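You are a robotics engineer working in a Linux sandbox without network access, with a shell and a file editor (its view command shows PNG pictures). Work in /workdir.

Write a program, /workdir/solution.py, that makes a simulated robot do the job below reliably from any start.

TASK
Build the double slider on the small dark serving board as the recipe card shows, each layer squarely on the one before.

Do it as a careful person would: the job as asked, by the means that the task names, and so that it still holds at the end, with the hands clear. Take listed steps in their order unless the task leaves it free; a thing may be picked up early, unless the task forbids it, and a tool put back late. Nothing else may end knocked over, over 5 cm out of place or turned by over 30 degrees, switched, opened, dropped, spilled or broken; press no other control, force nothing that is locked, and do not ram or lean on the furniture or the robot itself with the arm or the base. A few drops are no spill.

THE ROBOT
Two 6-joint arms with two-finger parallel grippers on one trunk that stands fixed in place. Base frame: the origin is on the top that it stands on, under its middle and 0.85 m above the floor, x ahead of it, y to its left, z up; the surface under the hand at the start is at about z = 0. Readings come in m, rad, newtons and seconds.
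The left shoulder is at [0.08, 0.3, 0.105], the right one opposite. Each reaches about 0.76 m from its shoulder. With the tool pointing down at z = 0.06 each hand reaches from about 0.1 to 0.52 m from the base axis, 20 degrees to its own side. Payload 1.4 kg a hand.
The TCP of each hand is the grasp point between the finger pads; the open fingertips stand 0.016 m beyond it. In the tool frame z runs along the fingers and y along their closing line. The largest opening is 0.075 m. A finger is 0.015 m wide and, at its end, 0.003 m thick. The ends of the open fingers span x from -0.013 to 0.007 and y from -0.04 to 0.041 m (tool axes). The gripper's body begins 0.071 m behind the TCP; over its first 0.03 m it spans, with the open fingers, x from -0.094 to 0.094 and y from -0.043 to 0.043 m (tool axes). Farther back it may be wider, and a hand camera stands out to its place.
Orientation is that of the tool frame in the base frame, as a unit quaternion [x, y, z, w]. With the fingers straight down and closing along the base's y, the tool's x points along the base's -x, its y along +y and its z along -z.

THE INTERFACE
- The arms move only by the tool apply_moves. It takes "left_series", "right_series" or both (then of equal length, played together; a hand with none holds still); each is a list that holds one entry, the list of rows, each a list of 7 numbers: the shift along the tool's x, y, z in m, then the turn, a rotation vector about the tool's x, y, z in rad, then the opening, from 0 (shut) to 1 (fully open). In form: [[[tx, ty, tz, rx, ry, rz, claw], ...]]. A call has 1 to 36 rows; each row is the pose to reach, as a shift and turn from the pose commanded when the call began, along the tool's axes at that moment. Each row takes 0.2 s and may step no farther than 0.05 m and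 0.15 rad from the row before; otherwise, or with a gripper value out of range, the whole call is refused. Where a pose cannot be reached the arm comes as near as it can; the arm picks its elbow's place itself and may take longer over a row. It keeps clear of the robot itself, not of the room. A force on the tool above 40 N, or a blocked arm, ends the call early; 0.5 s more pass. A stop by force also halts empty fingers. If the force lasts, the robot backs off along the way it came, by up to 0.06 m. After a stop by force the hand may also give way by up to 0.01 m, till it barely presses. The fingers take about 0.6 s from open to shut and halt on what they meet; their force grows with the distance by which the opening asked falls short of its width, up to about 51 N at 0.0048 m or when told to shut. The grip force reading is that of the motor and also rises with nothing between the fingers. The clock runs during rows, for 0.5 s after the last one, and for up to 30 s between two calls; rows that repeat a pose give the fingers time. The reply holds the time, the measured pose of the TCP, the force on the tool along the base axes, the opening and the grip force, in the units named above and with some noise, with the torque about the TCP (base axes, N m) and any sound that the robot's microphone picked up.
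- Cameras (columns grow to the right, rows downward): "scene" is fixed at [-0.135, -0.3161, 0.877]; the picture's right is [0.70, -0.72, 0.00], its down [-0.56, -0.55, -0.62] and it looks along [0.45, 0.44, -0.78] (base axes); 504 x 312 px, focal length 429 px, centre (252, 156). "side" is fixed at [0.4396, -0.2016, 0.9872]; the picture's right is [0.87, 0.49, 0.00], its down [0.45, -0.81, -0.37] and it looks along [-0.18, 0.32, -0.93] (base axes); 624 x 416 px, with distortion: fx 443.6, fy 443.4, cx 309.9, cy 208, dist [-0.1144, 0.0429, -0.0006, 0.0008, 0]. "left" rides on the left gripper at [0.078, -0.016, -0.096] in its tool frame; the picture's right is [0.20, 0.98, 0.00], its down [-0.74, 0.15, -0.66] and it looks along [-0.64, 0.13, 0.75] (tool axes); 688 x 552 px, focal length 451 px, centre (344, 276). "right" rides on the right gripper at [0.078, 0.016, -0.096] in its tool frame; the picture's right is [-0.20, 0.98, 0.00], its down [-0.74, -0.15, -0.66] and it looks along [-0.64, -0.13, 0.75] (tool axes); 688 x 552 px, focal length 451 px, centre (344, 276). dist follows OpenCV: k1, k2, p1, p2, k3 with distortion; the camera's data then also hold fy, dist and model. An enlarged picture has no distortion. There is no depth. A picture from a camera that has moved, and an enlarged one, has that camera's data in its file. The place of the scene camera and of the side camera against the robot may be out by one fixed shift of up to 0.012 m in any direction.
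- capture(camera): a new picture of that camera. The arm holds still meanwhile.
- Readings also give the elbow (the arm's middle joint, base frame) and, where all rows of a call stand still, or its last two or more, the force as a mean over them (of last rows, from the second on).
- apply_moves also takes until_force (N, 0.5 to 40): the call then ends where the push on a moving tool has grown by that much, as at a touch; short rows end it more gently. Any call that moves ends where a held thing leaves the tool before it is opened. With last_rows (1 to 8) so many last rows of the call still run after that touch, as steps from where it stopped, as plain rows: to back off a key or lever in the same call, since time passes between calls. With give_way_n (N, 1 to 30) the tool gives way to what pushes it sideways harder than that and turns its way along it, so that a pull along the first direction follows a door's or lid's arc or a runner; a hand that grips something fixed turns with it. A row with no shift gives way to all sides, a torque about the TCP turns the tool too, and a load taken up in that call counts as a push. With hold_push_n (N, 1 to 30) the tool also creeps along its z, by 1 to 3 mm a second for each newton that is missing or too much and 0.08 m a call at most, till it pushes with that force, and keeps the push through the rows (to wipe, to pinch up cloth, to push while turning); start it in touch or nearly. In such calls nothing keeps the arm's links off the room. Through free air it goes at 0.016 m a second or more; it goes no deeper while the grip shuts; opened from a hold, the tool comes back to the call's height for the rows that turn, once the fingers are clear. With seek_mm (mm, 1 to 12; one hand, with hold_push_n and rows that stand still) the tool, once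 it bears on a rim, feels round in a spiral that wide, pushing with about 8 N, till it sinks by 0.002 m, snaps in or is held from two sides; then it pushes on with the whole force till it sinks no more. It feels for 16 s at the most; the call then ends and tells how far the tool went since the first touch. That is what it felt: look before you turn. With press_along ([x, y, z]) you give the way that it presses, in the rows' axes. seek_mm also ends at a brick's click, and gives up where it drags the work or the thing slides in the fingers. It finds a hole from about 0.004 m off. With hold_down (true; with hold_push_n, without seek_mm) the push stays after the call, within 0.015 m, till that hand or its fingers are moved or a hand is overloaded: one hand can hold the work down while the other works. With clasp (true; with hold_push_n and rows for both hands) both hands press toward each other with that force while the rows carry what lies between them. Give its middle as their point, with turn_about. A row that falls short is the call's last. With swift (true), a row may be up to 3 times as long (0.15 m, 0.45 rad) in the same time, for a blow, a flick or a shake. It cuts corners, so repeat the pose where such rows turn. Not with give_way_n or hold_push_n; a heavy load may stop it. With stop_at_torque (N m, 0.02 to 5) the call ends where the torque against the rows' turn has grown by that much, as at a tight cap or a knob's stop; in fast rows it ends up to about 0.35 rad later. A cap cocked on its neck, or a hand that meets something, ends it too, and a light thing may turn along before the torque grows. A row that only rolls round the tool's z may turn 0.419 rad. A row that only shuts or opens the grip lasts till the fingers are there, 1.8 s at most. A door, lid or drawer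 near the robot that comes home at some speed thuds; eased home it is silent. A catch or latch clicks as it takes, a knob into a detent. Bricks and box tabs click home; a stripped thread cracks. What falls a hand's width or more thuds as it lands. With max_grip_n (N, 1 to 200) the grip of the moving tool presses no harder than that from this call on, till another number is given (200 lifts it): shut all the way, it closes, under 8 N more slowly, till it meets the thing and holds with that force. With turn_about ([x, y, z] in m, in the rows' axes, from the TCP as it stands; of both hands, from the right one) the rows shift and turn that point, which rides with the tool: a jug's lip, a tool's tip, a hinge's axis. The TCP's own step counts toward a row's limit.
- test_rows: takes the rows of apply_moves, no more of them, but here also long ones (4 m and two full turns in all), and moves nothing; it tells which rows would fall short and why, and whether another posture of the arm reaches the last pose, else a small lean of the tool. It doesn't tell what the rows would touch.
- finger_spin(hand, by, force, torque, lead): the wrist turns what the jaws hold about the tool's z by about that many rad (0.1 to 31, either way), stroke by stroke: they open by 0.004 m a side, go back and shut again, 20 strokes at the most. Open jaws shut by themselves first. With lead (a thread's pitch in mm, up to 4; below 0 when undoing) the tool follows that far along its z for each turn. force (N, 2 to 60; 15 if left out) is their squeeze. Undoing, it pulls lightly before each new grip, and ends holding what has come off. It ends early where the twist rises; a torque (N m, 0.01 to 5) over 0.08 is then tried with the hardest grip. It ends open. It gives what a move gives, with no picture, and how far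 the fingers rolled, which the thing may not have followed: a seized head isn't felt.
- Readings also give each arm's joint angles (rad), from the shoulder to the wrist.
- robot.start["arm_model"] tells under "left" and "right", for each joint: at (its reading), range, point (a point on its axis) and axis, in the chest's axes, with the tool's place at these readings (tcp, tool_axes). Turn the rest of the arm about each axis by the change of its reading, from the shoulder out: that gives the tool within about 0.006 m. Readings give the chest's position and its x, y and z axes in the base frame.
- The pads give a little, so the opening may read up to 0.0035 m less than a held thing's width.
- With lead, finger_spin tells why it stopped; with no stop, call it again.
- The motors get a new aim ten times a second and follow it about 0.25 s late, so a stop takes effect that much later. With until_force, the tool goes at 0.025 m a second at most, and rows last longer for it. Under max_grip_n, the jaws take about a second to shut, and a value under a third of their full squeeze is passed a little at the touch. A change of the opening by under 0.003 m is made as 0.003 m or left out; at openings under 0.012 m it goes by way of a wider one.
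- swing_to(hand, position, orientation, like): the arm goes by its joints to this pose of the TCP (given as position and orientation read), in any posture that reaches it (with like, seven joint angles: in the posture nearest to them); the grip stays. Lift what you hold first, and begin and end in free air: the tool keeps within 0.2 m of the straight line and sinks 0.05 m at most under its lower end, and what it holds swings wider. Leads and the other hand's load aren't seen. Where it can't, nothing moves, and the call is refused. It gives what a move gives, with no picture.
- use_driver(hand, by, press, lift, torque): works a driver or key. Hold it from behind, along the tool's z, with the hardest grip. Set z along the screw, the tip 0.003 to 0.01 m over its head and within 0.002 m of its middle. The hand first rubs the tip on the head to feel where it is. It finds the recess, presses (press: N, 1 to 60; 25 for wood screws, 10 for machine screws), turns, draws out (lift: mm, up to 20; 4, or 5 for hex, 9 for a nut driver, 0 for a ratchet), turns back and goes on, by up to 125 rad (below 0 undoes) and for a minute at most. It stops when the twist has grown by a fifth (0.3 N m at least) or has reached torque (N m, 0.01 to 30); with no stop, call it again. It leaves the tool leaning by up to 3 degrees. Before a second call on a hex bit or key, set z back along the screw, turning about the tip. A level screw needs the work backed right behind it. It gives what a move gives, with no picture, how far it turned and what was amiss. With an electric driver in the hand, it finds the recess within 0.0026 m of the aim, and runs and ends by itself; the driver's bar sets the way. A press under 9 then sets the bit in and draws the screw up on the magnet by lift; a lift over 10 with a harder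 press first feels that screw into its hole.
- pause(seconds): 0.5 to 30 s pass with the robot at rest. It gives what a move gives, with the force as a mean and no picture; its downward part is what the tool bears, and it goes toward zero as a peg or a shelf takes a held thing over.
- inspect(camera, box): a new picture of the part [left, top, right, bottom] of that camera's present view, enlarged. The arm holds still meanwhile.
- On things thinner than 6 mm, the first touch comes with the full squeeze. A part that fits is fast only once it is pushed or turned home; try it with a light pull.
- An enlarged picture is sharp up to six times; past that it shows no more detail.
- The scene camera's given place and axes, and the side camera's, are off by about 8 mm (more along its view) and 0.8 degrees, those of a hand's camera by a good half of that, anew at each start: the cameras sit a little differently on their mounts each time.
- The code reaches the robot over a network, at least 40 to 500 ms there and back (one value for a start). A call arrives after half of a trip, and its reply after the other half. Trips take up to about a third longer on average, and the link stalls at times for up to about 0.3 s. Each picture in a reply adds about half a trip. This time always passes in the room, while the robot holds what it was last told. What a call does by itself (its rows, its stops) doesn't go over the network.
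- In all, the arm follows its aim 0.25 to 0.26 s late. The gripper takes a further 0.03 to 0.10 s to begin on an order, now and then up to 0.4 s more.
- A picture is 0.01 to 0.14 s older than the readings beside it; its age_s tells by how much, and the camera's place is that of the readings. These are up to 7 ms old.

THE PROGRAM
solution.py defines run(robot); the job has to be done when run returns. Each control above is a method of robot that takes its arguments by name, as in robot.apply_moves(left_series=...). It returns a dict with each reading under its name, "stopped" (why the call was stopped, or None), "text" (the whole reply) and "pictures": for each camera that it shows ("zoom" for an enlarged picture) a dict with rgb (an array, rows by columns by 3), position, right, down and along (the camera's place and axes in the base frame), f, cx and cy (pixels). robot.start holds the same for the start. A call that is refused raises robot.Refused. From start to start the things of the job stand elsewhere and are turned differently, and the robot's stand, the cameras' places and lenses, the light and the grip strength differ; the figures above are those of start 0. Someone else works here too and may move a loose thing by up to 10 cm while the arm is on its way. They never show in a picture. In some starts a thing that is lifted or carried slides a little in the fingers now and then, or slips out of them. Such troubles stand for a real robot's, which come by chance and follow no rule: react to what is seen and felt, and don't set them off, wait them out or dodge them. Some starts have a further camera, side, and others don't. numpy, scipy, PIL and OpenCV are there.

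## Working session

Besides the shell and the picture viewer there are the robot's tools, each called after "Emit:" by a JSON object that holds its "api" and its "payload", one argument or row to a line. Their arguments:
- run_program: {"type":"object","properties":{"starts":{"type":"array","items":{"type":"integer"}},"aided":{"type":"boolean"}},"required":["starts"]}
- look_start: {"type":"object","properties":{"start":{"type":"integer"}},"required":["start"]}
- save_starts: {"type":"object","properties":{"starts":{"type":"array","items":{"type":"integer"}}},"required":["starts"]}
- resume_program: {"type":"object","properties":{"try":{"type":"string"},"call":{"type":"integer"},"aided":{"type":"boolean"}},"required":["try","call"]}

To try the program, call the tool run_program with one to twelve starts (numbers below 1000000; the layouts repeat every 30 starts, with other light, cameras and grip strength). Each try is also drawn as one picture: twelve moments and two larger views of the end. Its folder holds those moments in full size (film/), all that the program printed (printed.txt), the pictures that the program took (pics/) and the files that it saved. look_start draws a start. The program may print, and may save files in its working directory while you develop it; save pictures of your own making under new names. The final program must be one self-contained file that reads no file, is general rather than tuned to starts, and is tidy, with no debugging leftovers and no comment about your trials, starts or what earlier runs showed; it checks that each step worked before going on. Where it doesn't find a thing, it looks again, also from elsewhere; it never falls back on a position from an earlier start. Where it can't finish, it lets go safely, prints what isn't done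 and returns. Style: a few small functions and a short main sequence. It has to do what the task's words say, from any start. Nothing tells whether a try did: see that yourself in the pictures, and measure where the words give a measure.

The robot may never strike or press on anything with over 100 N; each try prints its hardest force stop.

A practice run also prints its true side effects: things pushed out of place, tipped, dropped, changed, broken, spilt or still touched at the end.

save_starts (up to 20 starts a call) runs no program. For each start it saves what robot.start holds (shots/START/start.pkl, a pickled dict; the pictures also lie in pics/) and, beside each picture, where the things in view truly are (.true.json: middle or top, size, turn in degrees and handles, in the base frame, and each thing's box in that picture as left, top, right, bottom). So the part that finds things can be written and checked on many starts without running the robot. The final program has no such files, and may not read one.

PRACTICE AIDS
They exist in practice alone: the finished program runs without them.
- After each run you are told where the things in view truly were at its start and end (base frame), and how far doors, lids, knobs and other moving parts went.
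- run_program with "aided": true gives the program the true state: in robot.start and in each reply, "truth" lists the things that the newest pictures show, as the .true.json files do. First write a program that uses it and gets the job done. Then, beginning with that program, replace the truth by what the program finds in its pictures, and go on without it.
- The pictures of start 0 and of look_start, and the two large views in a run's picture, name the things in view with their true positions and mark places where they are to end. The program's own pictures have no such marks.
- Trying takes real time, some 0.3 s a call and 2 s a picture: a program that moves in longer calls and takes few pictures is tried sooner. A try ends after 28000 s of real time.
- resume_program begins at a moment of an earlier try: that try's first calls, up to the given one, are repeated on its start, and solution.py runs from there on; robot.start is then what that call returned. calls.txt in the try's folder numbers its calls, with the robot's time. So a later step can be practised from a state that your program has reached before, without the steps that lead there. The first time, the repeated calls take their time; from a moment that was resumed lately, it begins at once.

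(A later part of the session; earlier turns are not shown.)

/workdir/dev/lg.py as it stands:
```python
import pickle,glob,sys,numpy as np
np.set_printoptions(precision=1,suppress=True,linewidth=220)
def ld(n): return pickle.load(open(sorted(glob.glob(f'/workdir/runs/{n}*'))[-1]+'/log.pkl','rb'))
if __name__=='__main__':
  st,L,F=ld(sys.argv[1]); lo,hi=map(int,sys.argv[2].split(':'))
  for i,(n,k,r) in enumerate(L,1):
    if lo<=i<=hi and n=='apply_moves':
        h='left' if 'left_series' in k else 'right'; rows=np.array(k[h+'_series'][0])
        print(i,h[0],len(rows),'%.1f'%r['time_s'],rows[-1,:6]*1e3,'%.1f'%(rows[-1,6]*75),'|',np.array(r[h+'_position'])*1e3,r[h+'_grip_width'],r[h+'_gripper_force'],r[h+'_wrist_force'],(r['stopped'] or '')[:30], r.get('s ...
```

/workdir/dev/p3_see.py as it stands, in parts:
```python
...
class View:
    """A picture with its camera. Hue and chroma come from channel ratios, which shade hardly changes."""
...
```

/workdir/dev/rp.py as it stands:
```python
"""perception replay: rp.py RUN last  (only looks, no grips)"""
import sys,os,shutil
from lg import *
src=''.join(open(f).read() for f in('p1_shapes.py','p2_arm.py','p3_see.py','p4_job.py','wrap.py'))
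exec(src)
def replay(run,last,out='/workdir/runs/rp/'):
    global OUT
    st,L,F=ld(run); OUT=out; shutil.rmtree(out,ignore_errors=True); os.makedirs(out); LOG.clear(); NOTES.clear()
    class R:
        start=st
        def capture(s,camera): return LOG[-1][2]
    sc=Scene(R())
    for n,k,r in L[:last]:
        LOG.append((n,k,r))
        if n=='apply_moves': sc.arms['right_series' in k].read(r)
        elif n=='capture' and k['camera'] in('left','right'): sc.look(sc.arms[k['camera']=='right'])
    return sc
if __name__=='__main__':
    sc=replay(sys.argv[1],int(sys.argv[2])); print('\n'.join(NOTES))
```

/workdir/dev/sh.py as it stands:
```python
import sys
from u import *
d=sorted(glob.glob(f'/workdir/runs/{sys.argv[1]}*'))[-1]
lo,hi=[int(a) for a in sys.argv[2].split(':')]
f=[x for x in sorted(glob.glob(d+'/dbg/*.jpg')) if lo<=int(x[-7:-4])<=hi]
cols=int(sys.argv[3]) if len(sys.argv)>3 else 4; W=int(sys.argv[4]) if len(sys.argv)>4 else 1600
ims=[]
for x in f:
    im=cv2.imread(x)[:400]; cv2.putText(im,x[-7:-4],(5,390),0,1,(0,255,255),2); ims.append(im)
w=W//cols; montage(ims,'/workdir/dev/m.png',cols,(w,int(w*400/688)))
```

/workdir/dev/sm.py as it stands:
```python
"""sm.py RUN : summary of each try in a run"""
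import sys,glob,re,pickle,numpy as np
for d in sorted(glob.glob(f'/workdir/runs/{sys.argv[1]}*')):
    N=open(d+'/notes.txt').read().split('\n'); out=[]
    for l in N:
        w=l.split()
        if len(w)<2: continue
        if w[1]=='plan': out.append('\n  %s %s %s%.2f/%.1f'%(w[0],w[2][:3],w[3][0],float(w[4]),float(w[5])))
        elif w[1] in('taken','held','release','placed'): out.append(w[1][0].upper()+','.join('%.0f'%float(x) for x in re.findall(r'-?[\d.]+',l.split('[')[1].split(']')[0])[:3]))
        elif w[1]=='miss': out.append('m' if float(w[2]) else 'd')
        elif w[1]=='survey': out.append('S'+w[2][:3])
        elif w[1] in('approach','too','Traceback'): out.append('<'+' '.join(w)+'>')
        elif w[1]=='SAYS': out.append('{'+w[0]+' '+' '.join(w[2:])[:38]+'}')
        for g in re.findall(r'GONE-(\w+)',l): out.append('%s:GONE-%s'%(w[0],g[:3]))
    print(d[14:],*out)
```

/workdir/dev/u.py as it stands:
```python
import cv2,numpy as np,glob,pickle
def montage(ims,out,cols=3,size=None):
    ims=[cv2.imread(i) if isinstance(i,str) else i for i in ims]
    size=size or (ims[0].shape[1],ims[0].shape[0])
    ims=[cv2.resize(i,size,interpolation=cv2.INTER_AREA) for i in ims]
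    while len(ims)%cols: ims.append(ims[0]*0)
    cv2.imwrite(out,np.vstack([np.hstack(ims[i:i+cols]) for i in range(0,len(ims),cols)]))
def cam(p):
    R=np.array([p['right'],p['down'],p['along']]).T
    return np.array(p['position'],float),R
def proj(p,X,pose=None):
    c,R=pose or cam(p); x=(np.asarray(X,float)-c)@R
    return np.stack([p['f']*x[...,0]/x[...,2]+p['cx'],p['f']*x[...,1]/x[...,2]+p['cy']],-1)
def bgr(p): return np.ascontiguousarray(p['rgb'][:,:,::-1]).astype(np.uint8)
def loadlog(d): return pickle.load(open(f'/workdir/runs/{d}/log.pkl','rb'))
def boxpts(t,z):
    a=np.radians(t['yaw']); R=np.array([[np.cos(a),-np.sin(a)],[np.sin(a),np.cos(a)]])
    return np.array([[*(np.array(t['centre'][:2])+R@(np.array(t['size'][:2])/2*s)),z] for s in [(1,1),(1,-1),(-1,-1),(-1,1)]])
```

Emit:
{"api": "run_program", "payload": {
  "starts": [4,5,6,7]
}}

```text
start 4: the program ran to its end; ended at 432 s after 254 calls; force stops 0; side effects: none; picture: runs/024_start4/film.png
truly, at the start (base frame, m): slider heel middle [0.287, -0.218, 0.012]; lettuce leaf middle [0.319, 0.177, 0.013], its own corners [[0.296, 0.204, 0.013], [0.293, 0.154, 0.013], [0.34, 0.151, 0.013], [0.344, 0.199, 0.013]], 100% lying open; tomato slice middle [0.229, 0.184, 0.017]; slider patty middle [0.286, -0.298, 0.011]; slider patty middle [0.377, -0.297, 0.01]; cheddar slice middle [0.223, 0.104, 0.013], its own corners [[0.199, 0.132, 0.013], [0.195, 0.079, 0.013], [0.248, 0.075, 0.013], [0.252, 0.128, 0.013]], 100% lying open; cheddar slice middle [0.313, 0.097, 0.013], its own corners [[0.287, 0.124, 0.013], [0.286, 0.071, 0.013], [0.34, 0.07, 0.013], [0.34, 0.124, 0.013]], 100% lying open; slider crown middle [0.377, -0.221, 0.015]; serving board middle [0.303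, -0.07, 0.01], turned -90.0 degrees; bun tray middle [0.331, -0.258, 0.006], turned -92.0 degrees; garnish tray middle [0.271, 0.14, 0.006], turned -94.0 degrees; recipe card middle [0.572, -0.108, 0.133], turned -82.0 degrees
truly, at the end (base frame, m): slider heel middle [0.304, -0.068, 0.027]; lettuce leaf middle [0.303, -0.068, 0.036], its own corners [[0.269, -0.061, 0.035], [0.297, -0.103, 0.036], [0.336, -0.075, 0.035], [0.309, -0.035, 0.035]], 100% lying open; tomato slice middle [0.303, -0.067, 0.041]; slider patty middle [0.306, -0.067, 0.052]; slider patty middle [0.305, -0.064, 0.067]; cheddar slice middle [0.305, -0.068, 0.06], its own corners [[0.268, -0.062, 0.059], [0.298, -0.105, 0.059], [0.342, -0.075, 0.059], [0.312, -0.031, 0.059]], 100% lying open; cheddar slice middle [0.303, -0.071, 0.075], its own corners [[0.267, -0.064, 0.074], [0.297, -0.107, 0.074], [0.341, -0.078, 0.075], [0.31, -0.033, 0.075]], 100% lying open; slider crown middle [0.307, -0.063, 0.087]; serving board middle [0.303, -0.07, 0.01], turned -90.0 degrees; bun tray middle [0.332, -0.259, 0.006], turned -92.0 degrees; garnish tray middle [0.273, 0.141, 0.006], turned -94.0 degrees; recipe card middle [0.572, -0.108, 0.133], turned -82.0 degrees

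start 5: the program ran to its end; ended at 441 s after 264 calls; force stops 0; side effects: none; picture: runs/024_start5/film.png
truly, at the start (base frame, m): slider heel middle [0.244, -0.22, 0.012]; lettuce leaf middle [0.307, 0.169, 0.013], its own corners [[0.287, 0.198, 0.013], [0.28, 0.148, 0.013], [0.327, 0.142, 0.013], [0.334, 0.19, 0.013]], 100% lying open; tomato slice middle [0.218, 0.182, 0.017]; slider patty middle [0.254, -0.3, 0.011]; slider patty middle [0.344, -0.286, 0.01]; cheddar slice middle [0.207, 0.103, 0.013], its own corners [[0.185, 0.132, 0.013], [0.177, 0.08, 0.013], [0.23, 0.072, 0.013], [0.237, 0.125, 0.013]], 100% lying open; cheddar slice middle [0.296, 0.09, 0.013], its own corners [[0.272, 0.118, 0.013], [0.268, 0.066, 0.013], [0.321, 0.062, 0.013], [0.325, 0.115, 0.013]], 100% lying open; slider crown middle [0.334, -0.211, 0.015]; serving board middle [0.303, -0.07, 0.01], turned -90.0 degrees; bun tray middle [0.293, -0.254, 0.006], turned -84.0 degrees; garnish tray middle [0.257, 0.136, 0.006], turned -98.0 degrees; recipe card middle [0.559, -0.052, 0.133], turned -95.0 degrees
truly, at the end (base frame, m): slider heel middle [0.375, -0.035, 0.027]; lettuce leaf middle [0.373, -0.033, 0.036], its own corners [[0.338, -0.032, 0.035], [0.374, -0.068, 0.035], [0.407, -0.034, 0.036], [0.373, 0.001, 0.036]], 100% lying open; tomato slice middle [0.375, -0.037, 0.041]; slider patty middle [0.377, -0.035, 0.052]; slider patty middle [0.377, -0.029, 0.067]; cheddar slice middle [0.375, -0.035, 0.06], its own corners [[0.338, -0.035, 0.059], [0.375, -0.073, 0.059], [0.413, -0.036, 0.059], [0.376, 0.002, 0.058]], 100% lying open; cheddar slice middle [0.375, -0.035, 0.075], its own corners [[0.337, -0.035, 0.075], [0.374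, -0.073, 0.074], [0.412, -0.036, 0.075], [0.375, 0.003, 0.074]], 100% lying open; slider crown middle [0.375, -0.035, 0.087]; serving board middle [0.372, -0.036, 0.01], turned -90.0 degrees; bun tray middle [0.293, -0.254, 0.006], turned -84.0 degrees; garnish tray middle [0.259, 0.136, 0.006], turned -98.0 degrees; recipe card middle [0.559, -0.052, 0.133], turned -95.0 degrees

start 6: the program ran to its end; ended at 307 s after 132 calls; force stops 0; side effects: none; picture: runs/024_start6/film.png
truly, at the start (base frame, m): slider heel middle [0.174, -0.169, 0.012]; lettuce leaf middle [0.255, 0.215, 0.013], its own corners [[0.231, 0.24, 0.013], [0.231, 0.189, 0.013], [0.279, 0.191, 0.013], [0.279, 0.239, 0.013]], 100% lying open; tomato slice middle [0.165, 0.214, 0.017]; slider patty middle [0.183, -0.249, 0.011]; slider patty middle [0.274, -0.235, 0.01]; cheddar slice middle [0.166, 0.134, 0.013], its own corners [[0.139, 0.16, 0.013], [0.14, 0.107, 0.013], [0.193, 0.107, 0.013], [0.192, 0.161, 0.013]], 100% lying open; cheddar slice middle [0.256, 0.135, 0.013], its own corners [[0.228, 0.159, 0.013], [0.232, 0.106, 0.013], [0.285, 0.11, 0.013], [0.281, 0.164, 0.013]], 100% lying open; slider crown middle [0.264, -0.16, 0.015]; serving board middle [0.164, -0.015, 0.01], turned -177.0 degrees; bun tray middle [0.223, -0.203, 0.006], turned -84.0 degrees; garnish tray middle [0.211, 0.174, 0.006], turned -90.0 degrees; recipe card middle [0.548, 0.002, 0.133], turned -72.0 degrees
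truly, at the end (base frame, m): slider heel middle [0.209, -0.04, 0.028]; lettuce leaf middle [0.204, -0.041, 0.037], its own corners [[0.172, -0.027, 0.034], [0.192, -0.073, 0.035], [0.235, -0.054, 0.036], [0.216, -0.009, 0.036]], 100% lying open; tomato slice middle [0.166, 0.214, 0.017]; slider patty middle [0.183, -0.249, 0.011]; slider patty middle [0.274, -0.235, 0.01]; cheddar slice middle [0.167, 0.134, 0.013], its own corners [[0.14, 0.16, 0.013], [0.141, 0.108, 0.013], [0.194, 0.108, 0.013], [0.193, 0.161, 0.013]], 100% lying open; cheddar slice middle [0.257, 0.135, 0.013], its own corners [[0.228, 0.159, 0.013], [0.233, 0.107, 0.013], [0.286, 0.11, 0.013], [0.282, 0.164, 0.013]], 100% lying open; slider crown middle [0.264, -0.16, 0.015]; serving board middle [0.207, -0.042, 0.01], turned -177.0 degrees; bun tray middle [0.223, -0.203, 0.006], turned -84.0 degrees; garnish tray middle [0.212, 0.175, 0.006], turned -90.0 degrees; recipe card middle [0.548, 0.002, 0.133], turned -72.0 degrees
Not done: I cannot find the tomato. Still to be stacked: tomato, patty, cheddar, patty, cheddar, crown.

start 7: the program ran to its end; ended at 391 s after 237 calls; force stops 0; side effects: none; picture: runs/024_start7/film.png
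truly, at the start (base frame, m): slider heel middle [0.278, -0.222, 0.012]; lettuce leaf middle [0.317, 0.185, 0.013], its own corners [[0.292, 0.21, 0.013], [0.294, 0.159, 0.013], [0.342, 0.161, 0.013], [0.34, 0.21, 0.013]], 100% lying open; tomato slice middle [0.228, 0.182, 0.017]; slider patty middle [0.277, -0.303, 0.011]; slider patty middle [0.369, -0.301, 0.01]; cheddar slice middle [0.23, 0.102, 0.013], its own corners [[0.202, 0.128, 0.013], [0.204, 0.075, 0.013], [0.257, 0.076, 0.013], [0.256, 0.13, 0.013]], 100% lying open; cheddar slice middle [0.32, 0.105, 0.013], its own corners [[0.291, 0.129, 0.013], [0.296, 0.076, 0.013], [0.349, 0.081, 0.013], [0.344, 0.134, 0.013]], 100% lying open; slider crown middle [0.369, -0.225, 0.015]; serving board middle [0.274, -0.064, 0.01], turned 104.0 degrees; bun tray middle [0.322, -0.263, 0.006], turned -92.0 degrees; garnish tray middle [0.274, 0.144, 0.006], turned -88.0 degrees; recipe card middle [0.653, -0.033, 0.133], turned -90.0 degrees
truly, at the end (base frame, m): slider heel middle [0.276, -0.064, 0.027]; lettuce leaf middle [0.273, -0.063, 0.036], its own corners [[0.239, -0.053, 0.036], [0.264, -0.097, 0.035], [0.305, -0.072, 0.036], [0.281, -0.03, 0.036]], 100% lying open; tomato slice middle [0.276, -0.066, 0.041]; slider patty middle [0.28, -0.064, 0.052]; slider patty middle [0.277, -0.061, 0.067]; cheddar slice middle [0.272, -0.065, 0.06], its own corners [[0.235, -0.056, 0.059], [0.263, -0.101, 0.059], [0.309, -0.074, 0.06], [0.28, -0.028, 0.059]], 100% lying open; cheddar slice middle [0.275, -0.064, 0.075], its own corners [[0.239, -0.056, 0.074], [0.266, -0.1, 0.075], [0.312, -0.073, 0.075], [0.284, -0.027, 0.075]], 100% lying open; slider crown middle [0.278, -0.06, 0.087]; serving board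 middle [0.274, -0.064, 0.01], turned 104.0 degrees; bun tray middle [0.322, -0.263, 0.006], turned -92.0 degrees; garnish tray middle [0.276, 0.144, 0.006], turned -88.0 degrees
```

```bash
cd /workdir/dev; python3 sm.py 024; grep -n "tom" ../runs/024_start6/notes.txt | cut -c1-170 | head -50
```

```text
024_start4 Shee 
  5 hee r0.00/0.2 m m d T-1,-2,-3 H-3,-2,-4 m d R-3,-1,-4 P1,2,20 Slet 
  35 let l0.00/-1.2 m m d T1,1,-0 H1,1,-0 m m d R1,1,-0 P1,1,35 
  72 tom l0.10/0.5 m m d T-1,1,-3 H-1,0,-3 m m d R0,0,-2 P0,3,38 
  103 pat r0.00/-0.0 m d T0,-0,-2 H-1,-0,-2 m d R-2,-0,-0 P2,3,46 
  128 che l0.00/-0.8 m m d T1,-0,0 H1,-0,0 m d R1,-0,0 P3,1,60 
  162 pat r0.00/-0.0 m d T0,-1,-2 H-3,-1,-2 m d R-2,-1,-1 P2,3,62 
  186 che l0.00/-0.9 m d {202 stopped in row 2 (left hand): the held} T-1,2,-1 H-1,2,-1 m m d d R-1,2,-1 P1,-0,75 
  222 cro r0.00/0.4 m m m d T-0,-3,-2 H-0,-2,-2 m d d R-8,-2,-2 251:GONE-cro P-1,0,76 Scro
024_start5 Shee 
  5 hee r0.00/0.0 m m d T1,0,-4 H-1,0,-3 20:GONE-boa <20 approach broken at a distance> Sboa Sboa Sboa m d R-2,0,-2 P3,1,20 Slet 
  47 let l0.00/-1.2 m 54:GONE-tom d T2,1,0 H2,1,0 m d R2,1,0 P2,3,35 Stom 
  75 tom l0.15/0.4 m d T2,-0,-1 H1,-0,-1 m d d R4,-0,-2 P4,-2,37 
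  107 pat r0.05/-0.0 m d T0,0,-2 H-0,0,-2 m d R-1,0,1 P4,1,46 
  132 che l0.00/-0.8 m d T-1,2,0 H-1,2,0 m d d R-1,2,0 P3,1,59 
  166 pat r0.10/-0.0 m d T1,-0,-2 H-3,-0,-3 m d R-2,-0,-1 P5,4,61 
  192 che l0.00/-0.9 m d T-0,2,1 H-0,2,1 m m m d R-0,2,1 P2,1,74 
  230 cro r0.10/0.0 m d T0,1,-2 H-1,1,-2 m m m m d R1,1,-6 P4,1,76
024_start6 Shee Shee Shee Shee Shee Shee Shee Shee Shee Shee 
  29 hee r0.00/0.5 m m d T1,-1,-3 H-1,-1,-3 43:GONE-boa <43 approach broken at a distance> m m d R-1,-0,-2 P2,1,20 
  60 let l0.00/-1.2 m m d T1,3,0 H1,3,0 m d R1,3,0 P-2,1,35 Stom Stom Stom Stom Stom Stom Stom Stom Stom Stom Stom Stom Stom Stom Stom Stom Stom
024_start7 Shee Sboa 
  9 hee r0.00/0.3 m m m d T-1,0,-5 H-2,0,-4 m m d R-3,0,-3 P1,-0,20 Slet 
  42 let l0.00/-1.1 m d T1,1,0 H1,1,0 m m m d R1,1,0 P-0,1,35 
  73 tom l0.10/0.6 m d T-0,-0,-3 H-1,-0,-3 m d R-0,0,-4 P2,-3,38 
  97 pat r0.00/-0.0 m d T0,0,-2 H-1,0,-2 m d R-2,-0,-2 P4,-1,46 
  123 che l0.00/-0.7 m d T-1,3,0 H-1,3,0 m d R-1,3,0 P-1,-1,59 
  152 pat r0.00/-0.0 m d T-0,0,-2 H-3,0,-2 m m d R-3,0,-1 P3,-0,61 
  178 che l0.00/-0.8 m d T1,1,0 H1,1,0 m d R1,1,0 P2,-1,74 
  207 cro r0.00/0.4 m d T0,-0,-1 H-1,-0,-1 m d d R-6,-0,-2 234:GONE-cro P-0,-2,76 Scro
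92:64     try tomato 0.5411983 [168. 212.  12.] 0.59 0.59/0.63
107:78     try tomato 0.9301749 [164. 214.  12.] 0.54 0.54/0.88
123:95 survey tomato [174. 218.  12.]
126:97 survey tomato [308.8 324.9  64.1]
129:99 survey tomato [290.3 202.5  64.1]
132:101 survey tomato [215.4 104.1  64.1]
135:103 survey tomato [126.9  59.   64.1]
138:105 survey tomato [477.9 341.8  64.1]
141:107 survey tomato [446.8 136.3  64.1]
144:109 survey tomato [321.1 -29.1  64.1]
147:112 survey tomato [ 172.3 -104.8   64.1]
150:114 survey tomato [ 308.8 -325.1   64.1]
153:116 survey tomato [ 290.3 -202.7   64.1]
156:118 survey tomato [ 215.4 -104.3   64.1]
159:120 survey tomato [126.9 -59.2  64.1]
161:122     try tomato 0.4309601 [160. 204.  12.] 0.00 0.00/0.00
163:122 survey tomato [ 477.9 -342.    64.1]
166:124 survey tomato [ 446.8 -136.5   64.1]
169:126 survey tomato [321.1  28.9  64.1]
172:129 survey tomato [172.3 104.6  64.1]
```

View /workdir/runs/024_start5/film.png

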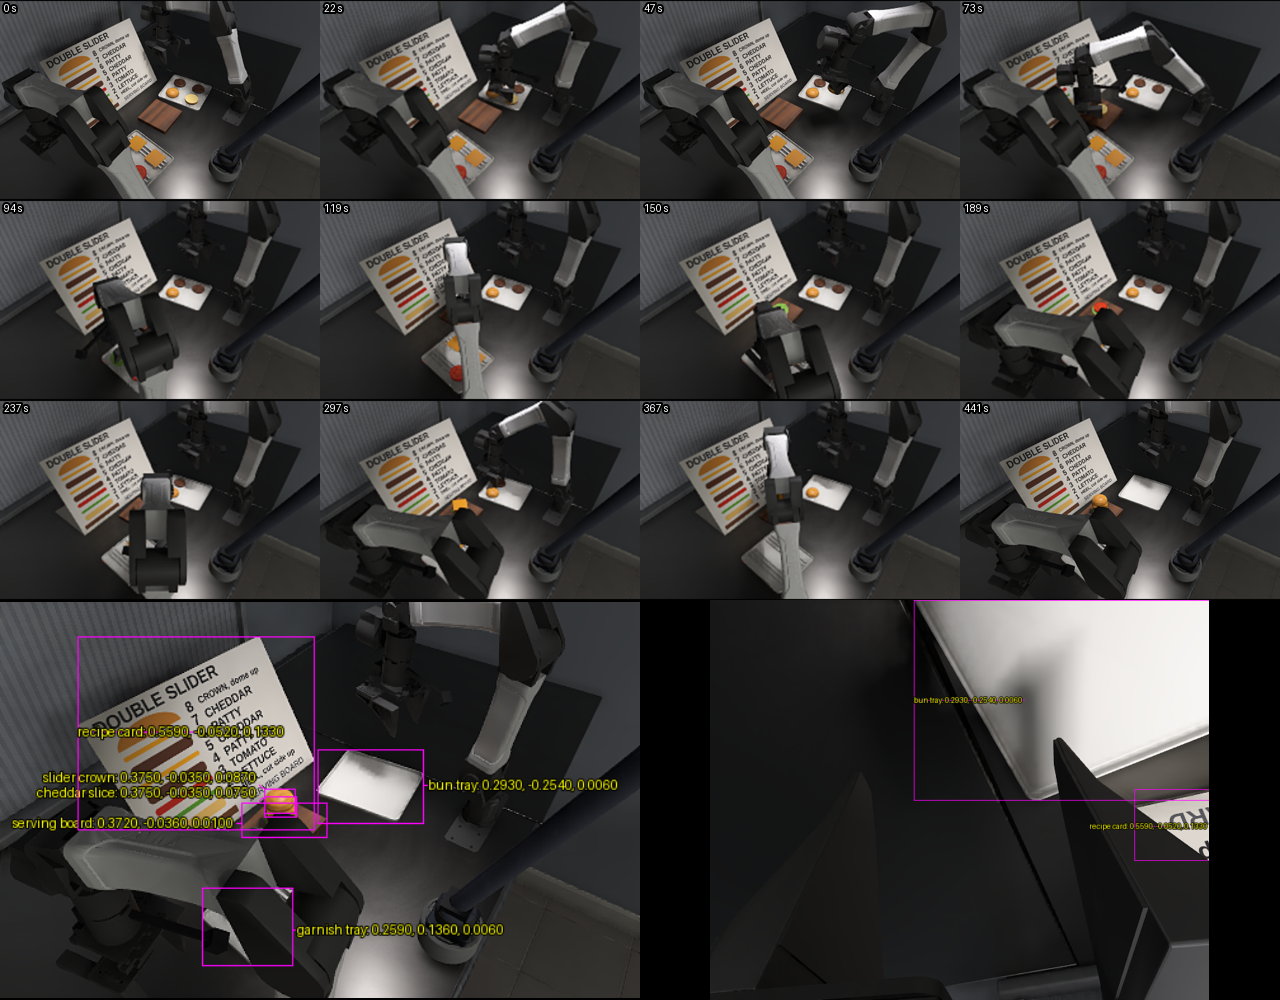

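```bash
cd /workdir/dev && cat lk.py; python3 sh.py 024_start6 5:97 5 2000
```

```text
"""lk.py RUN n name[,name] : picture, hue, chroma, likeness"""
from rp import *
from u import montage
st,L,F=ld(sys.argv[1]); ims=[]
for n in map(int,sys.argv[2].split(',')):
    r=L[n-1][2]; v=View(list(r['pictures'].values())[0])
    ims+=[(255*(np.clip(v.rgb[:,:,::-1],0,255)/255)**.7).astype(np.uint8), cv2.applyColorMap(np.clip(v.hue*2,0,255).astype(np.uint8),cv2.COLORMAP_TURBO), cv2.applyColorMap(np.clip(v.chroma*255,0,255).astype(np.uint8),cv2.COLORMAP_TURBO)]
    ims.append(np.dstack([(255*np.clip(v.likeness(k),0,1)).astype(np.uint8) for k in (sys.argv[3].split(',')*3)[:3]]))
montage([i[:400] for i in ims],'m.png',2,(760,442))
```

View /workdir/dev/m.png

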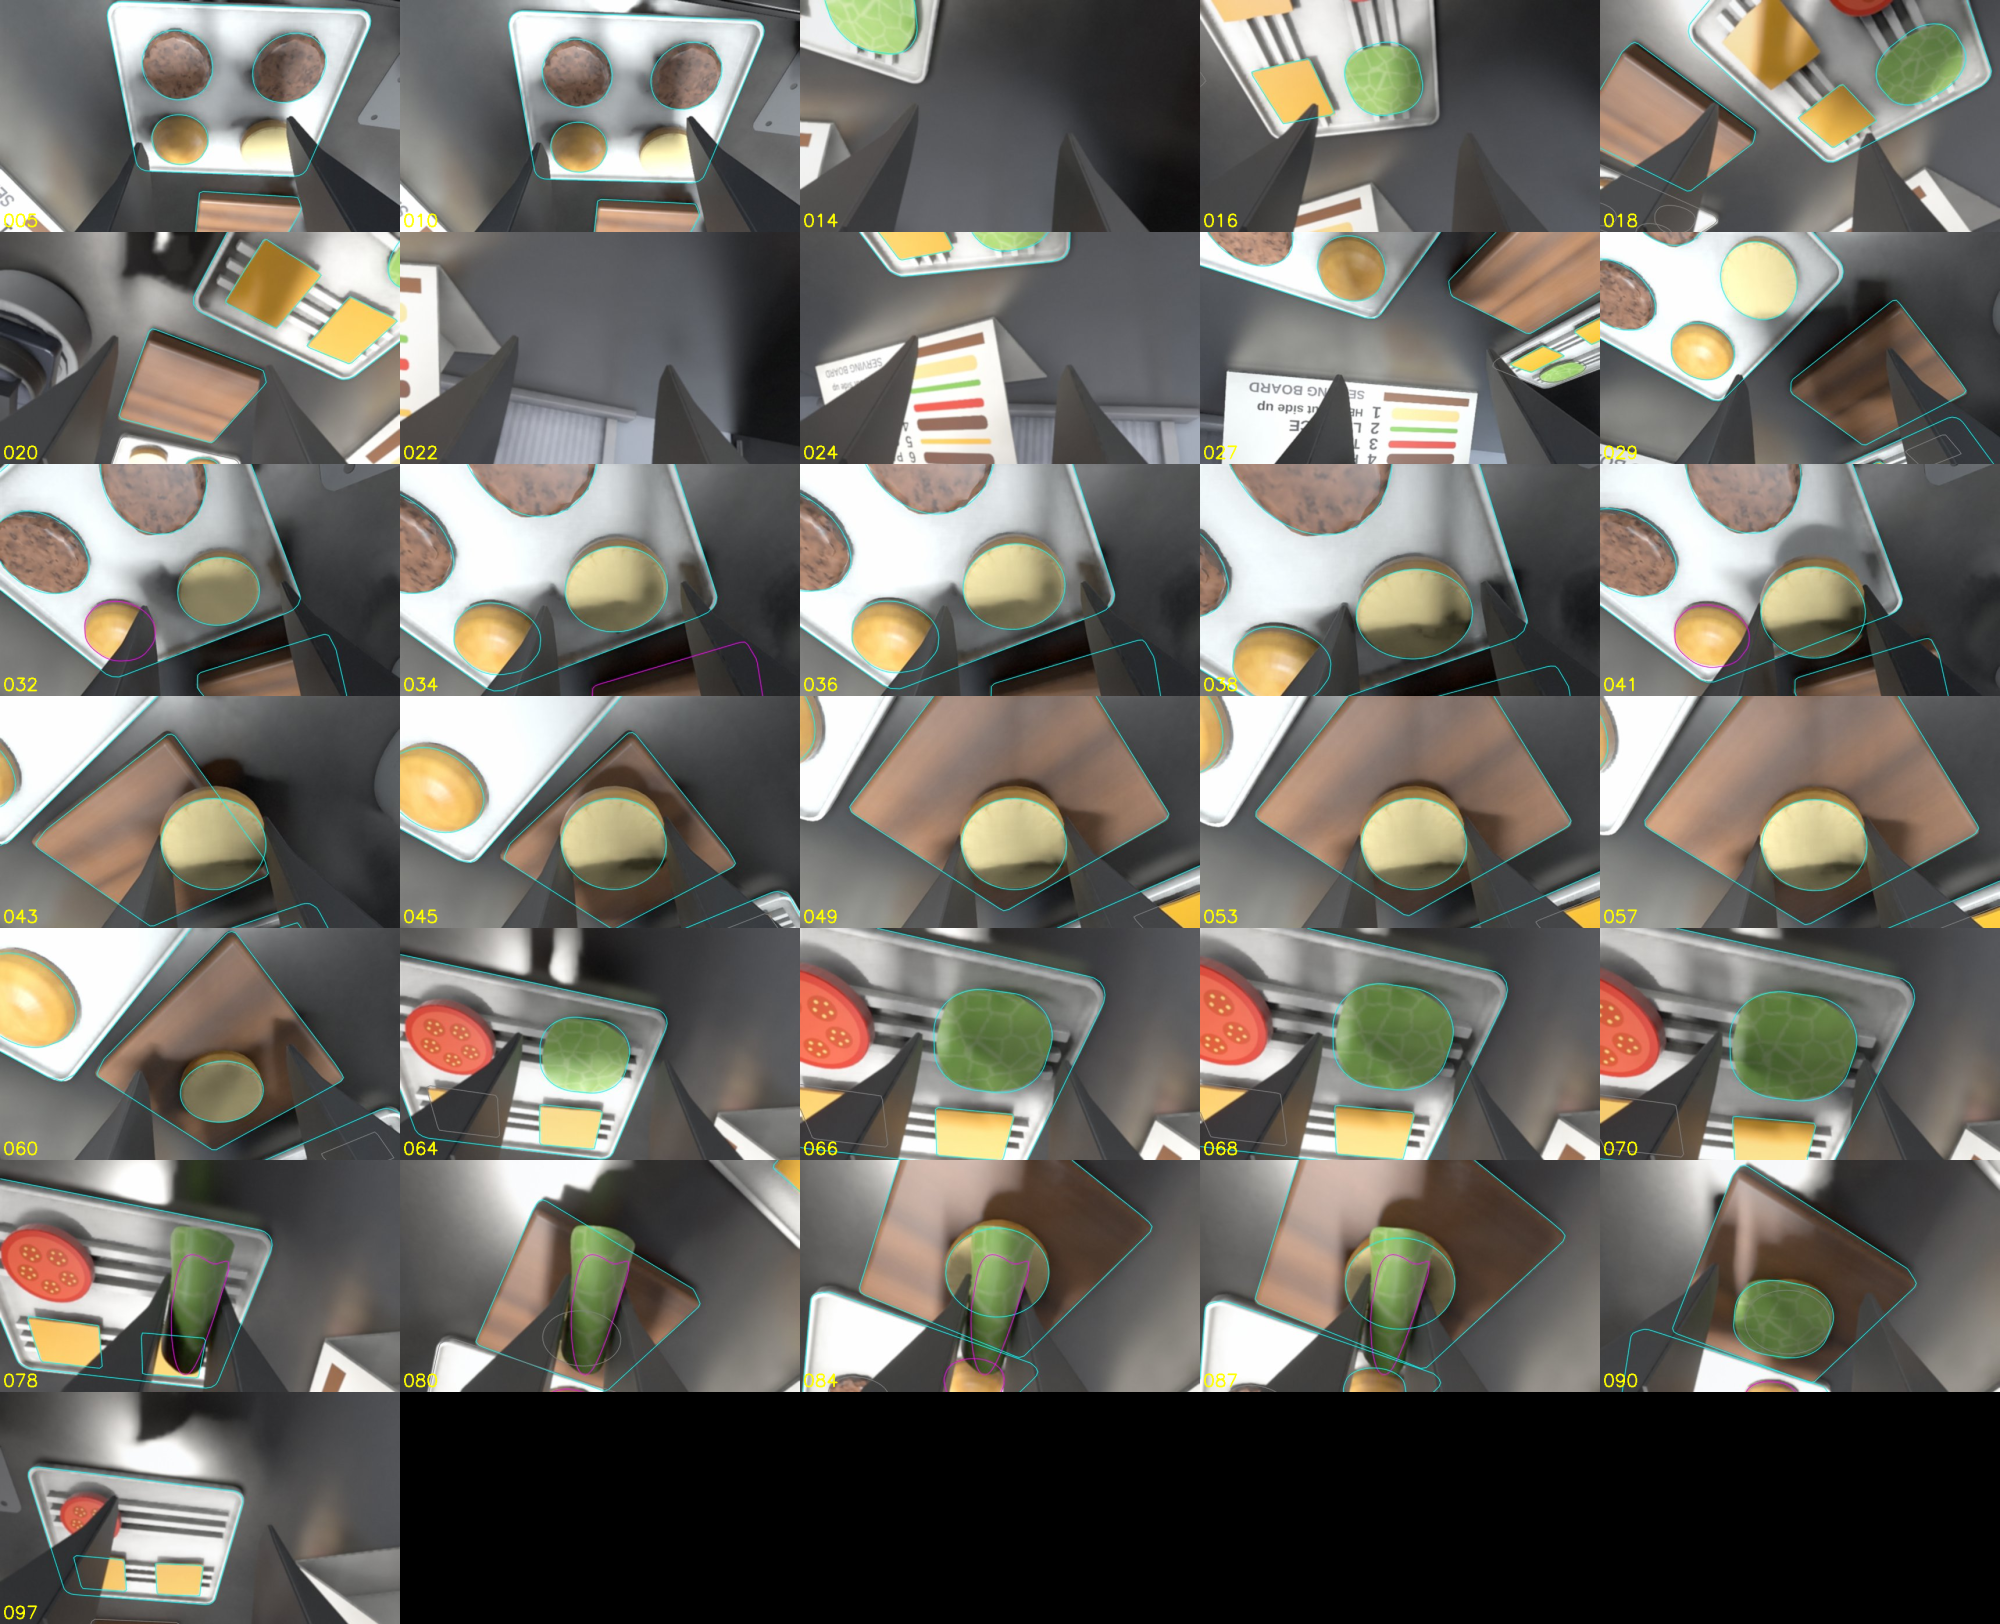

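```bash
cd /workdir/dev && cat rp.py | head -50; python3 lk.py 024_start6 78 tomato,patty,cheddar; python3 - <<'E'
import sys; sys.argv=['x']
from rp import *
st,L,F=ld('024_start6')
v=View(list(L[77][2]['pictures'].values())[0])
for y in range(105,135,2): print(y, v.rgb[y,80].round(), round(float(v.hue[y,80])), round(float(v.chroma[y,80]),2))
E
```

```text
"""perception replay: rp.py RUN last  (only looks, no grips)"""
import sys,os,shutil
from lg import *
src=''.join(open(f).read() for f in('p1_shapes.py','p2_arm.py','p3_see.py','p4_job.py','wrap.py'))
exec(src)
def replay(run,last,out='/workdir/runs/rp/'):
    global OUT
    st,L,F=ld(run); OUT=out; shutil.rmtree(out,ignore_errors=True); os.makedirs(out); LOG.clear(); NOTES.clear()
    class R:
        start=st
        def capture(s,camera): return LOG[-1][2]
    sc=Scene(R())
    for n,k,r in L[:last]:
        LOG.append((n,k,r))
        if n=='apply_moves': sc.arms['right_series' in k].read(r)
        elif n=='capture' and k['camera'] in('left','right'): sc.look(sc.arms[k['camera']=='right'])
    return sc
if __name__=='__main__':
    sc=replay(sys.argv[1],int(sys.argv[2])); print('\n'.join(NOTES))
105 [66. 65. 65.] -81 0.01
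107 [63. 62. 62.] -49 0.01
109 [65. 61. 61.] -3 0.05
111 [77. 58. 57.] 0 0.24
113 [89. 51. 50.] 1 0.48
115 [91. 48. 46.] 2 0.56
117 [93. 49. 47.] 2 0.56
119 [95. 51. 49.] 2 0.55
121 [101.  49.  47.] 2 0.64
123 [117.  36.  32.] 5 1.05
125 [148.  32.  25.] 7 1.37
127 [182.  47.  39.] 7 1.23
129 [188.  49.  40.] 7 1.24
131 [189.  48.  40.] 7 1.25
133 [189.  48.  39.] 8 1.25
```

View /workdir/dev/m.png

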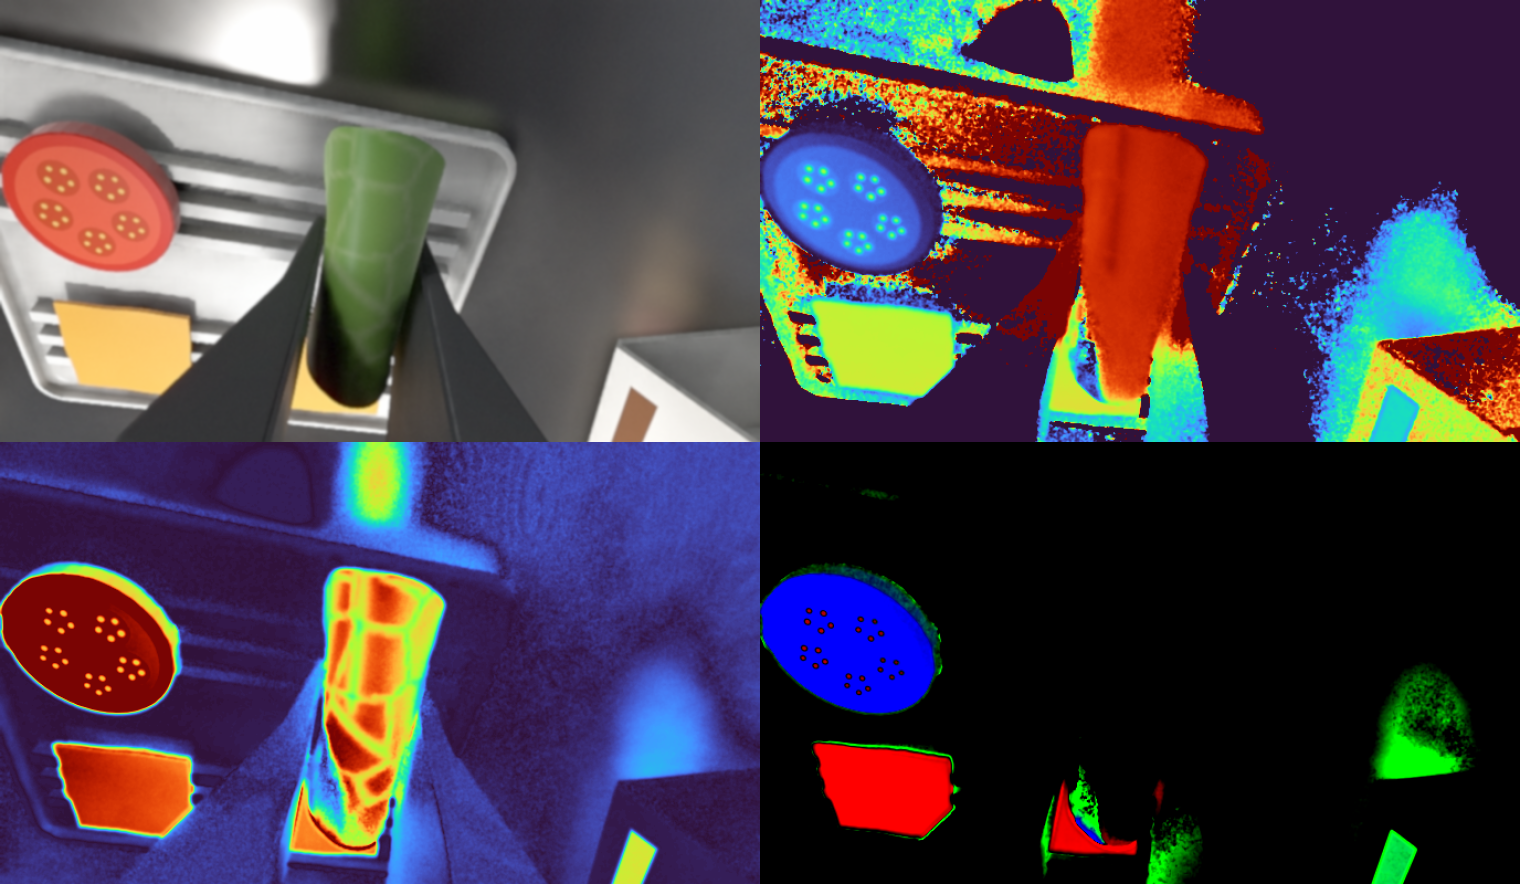

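```bash
cd /workdir/dev && python3 sh.py 024_start4 160:254 5 2000
```

```text
(no output)
```

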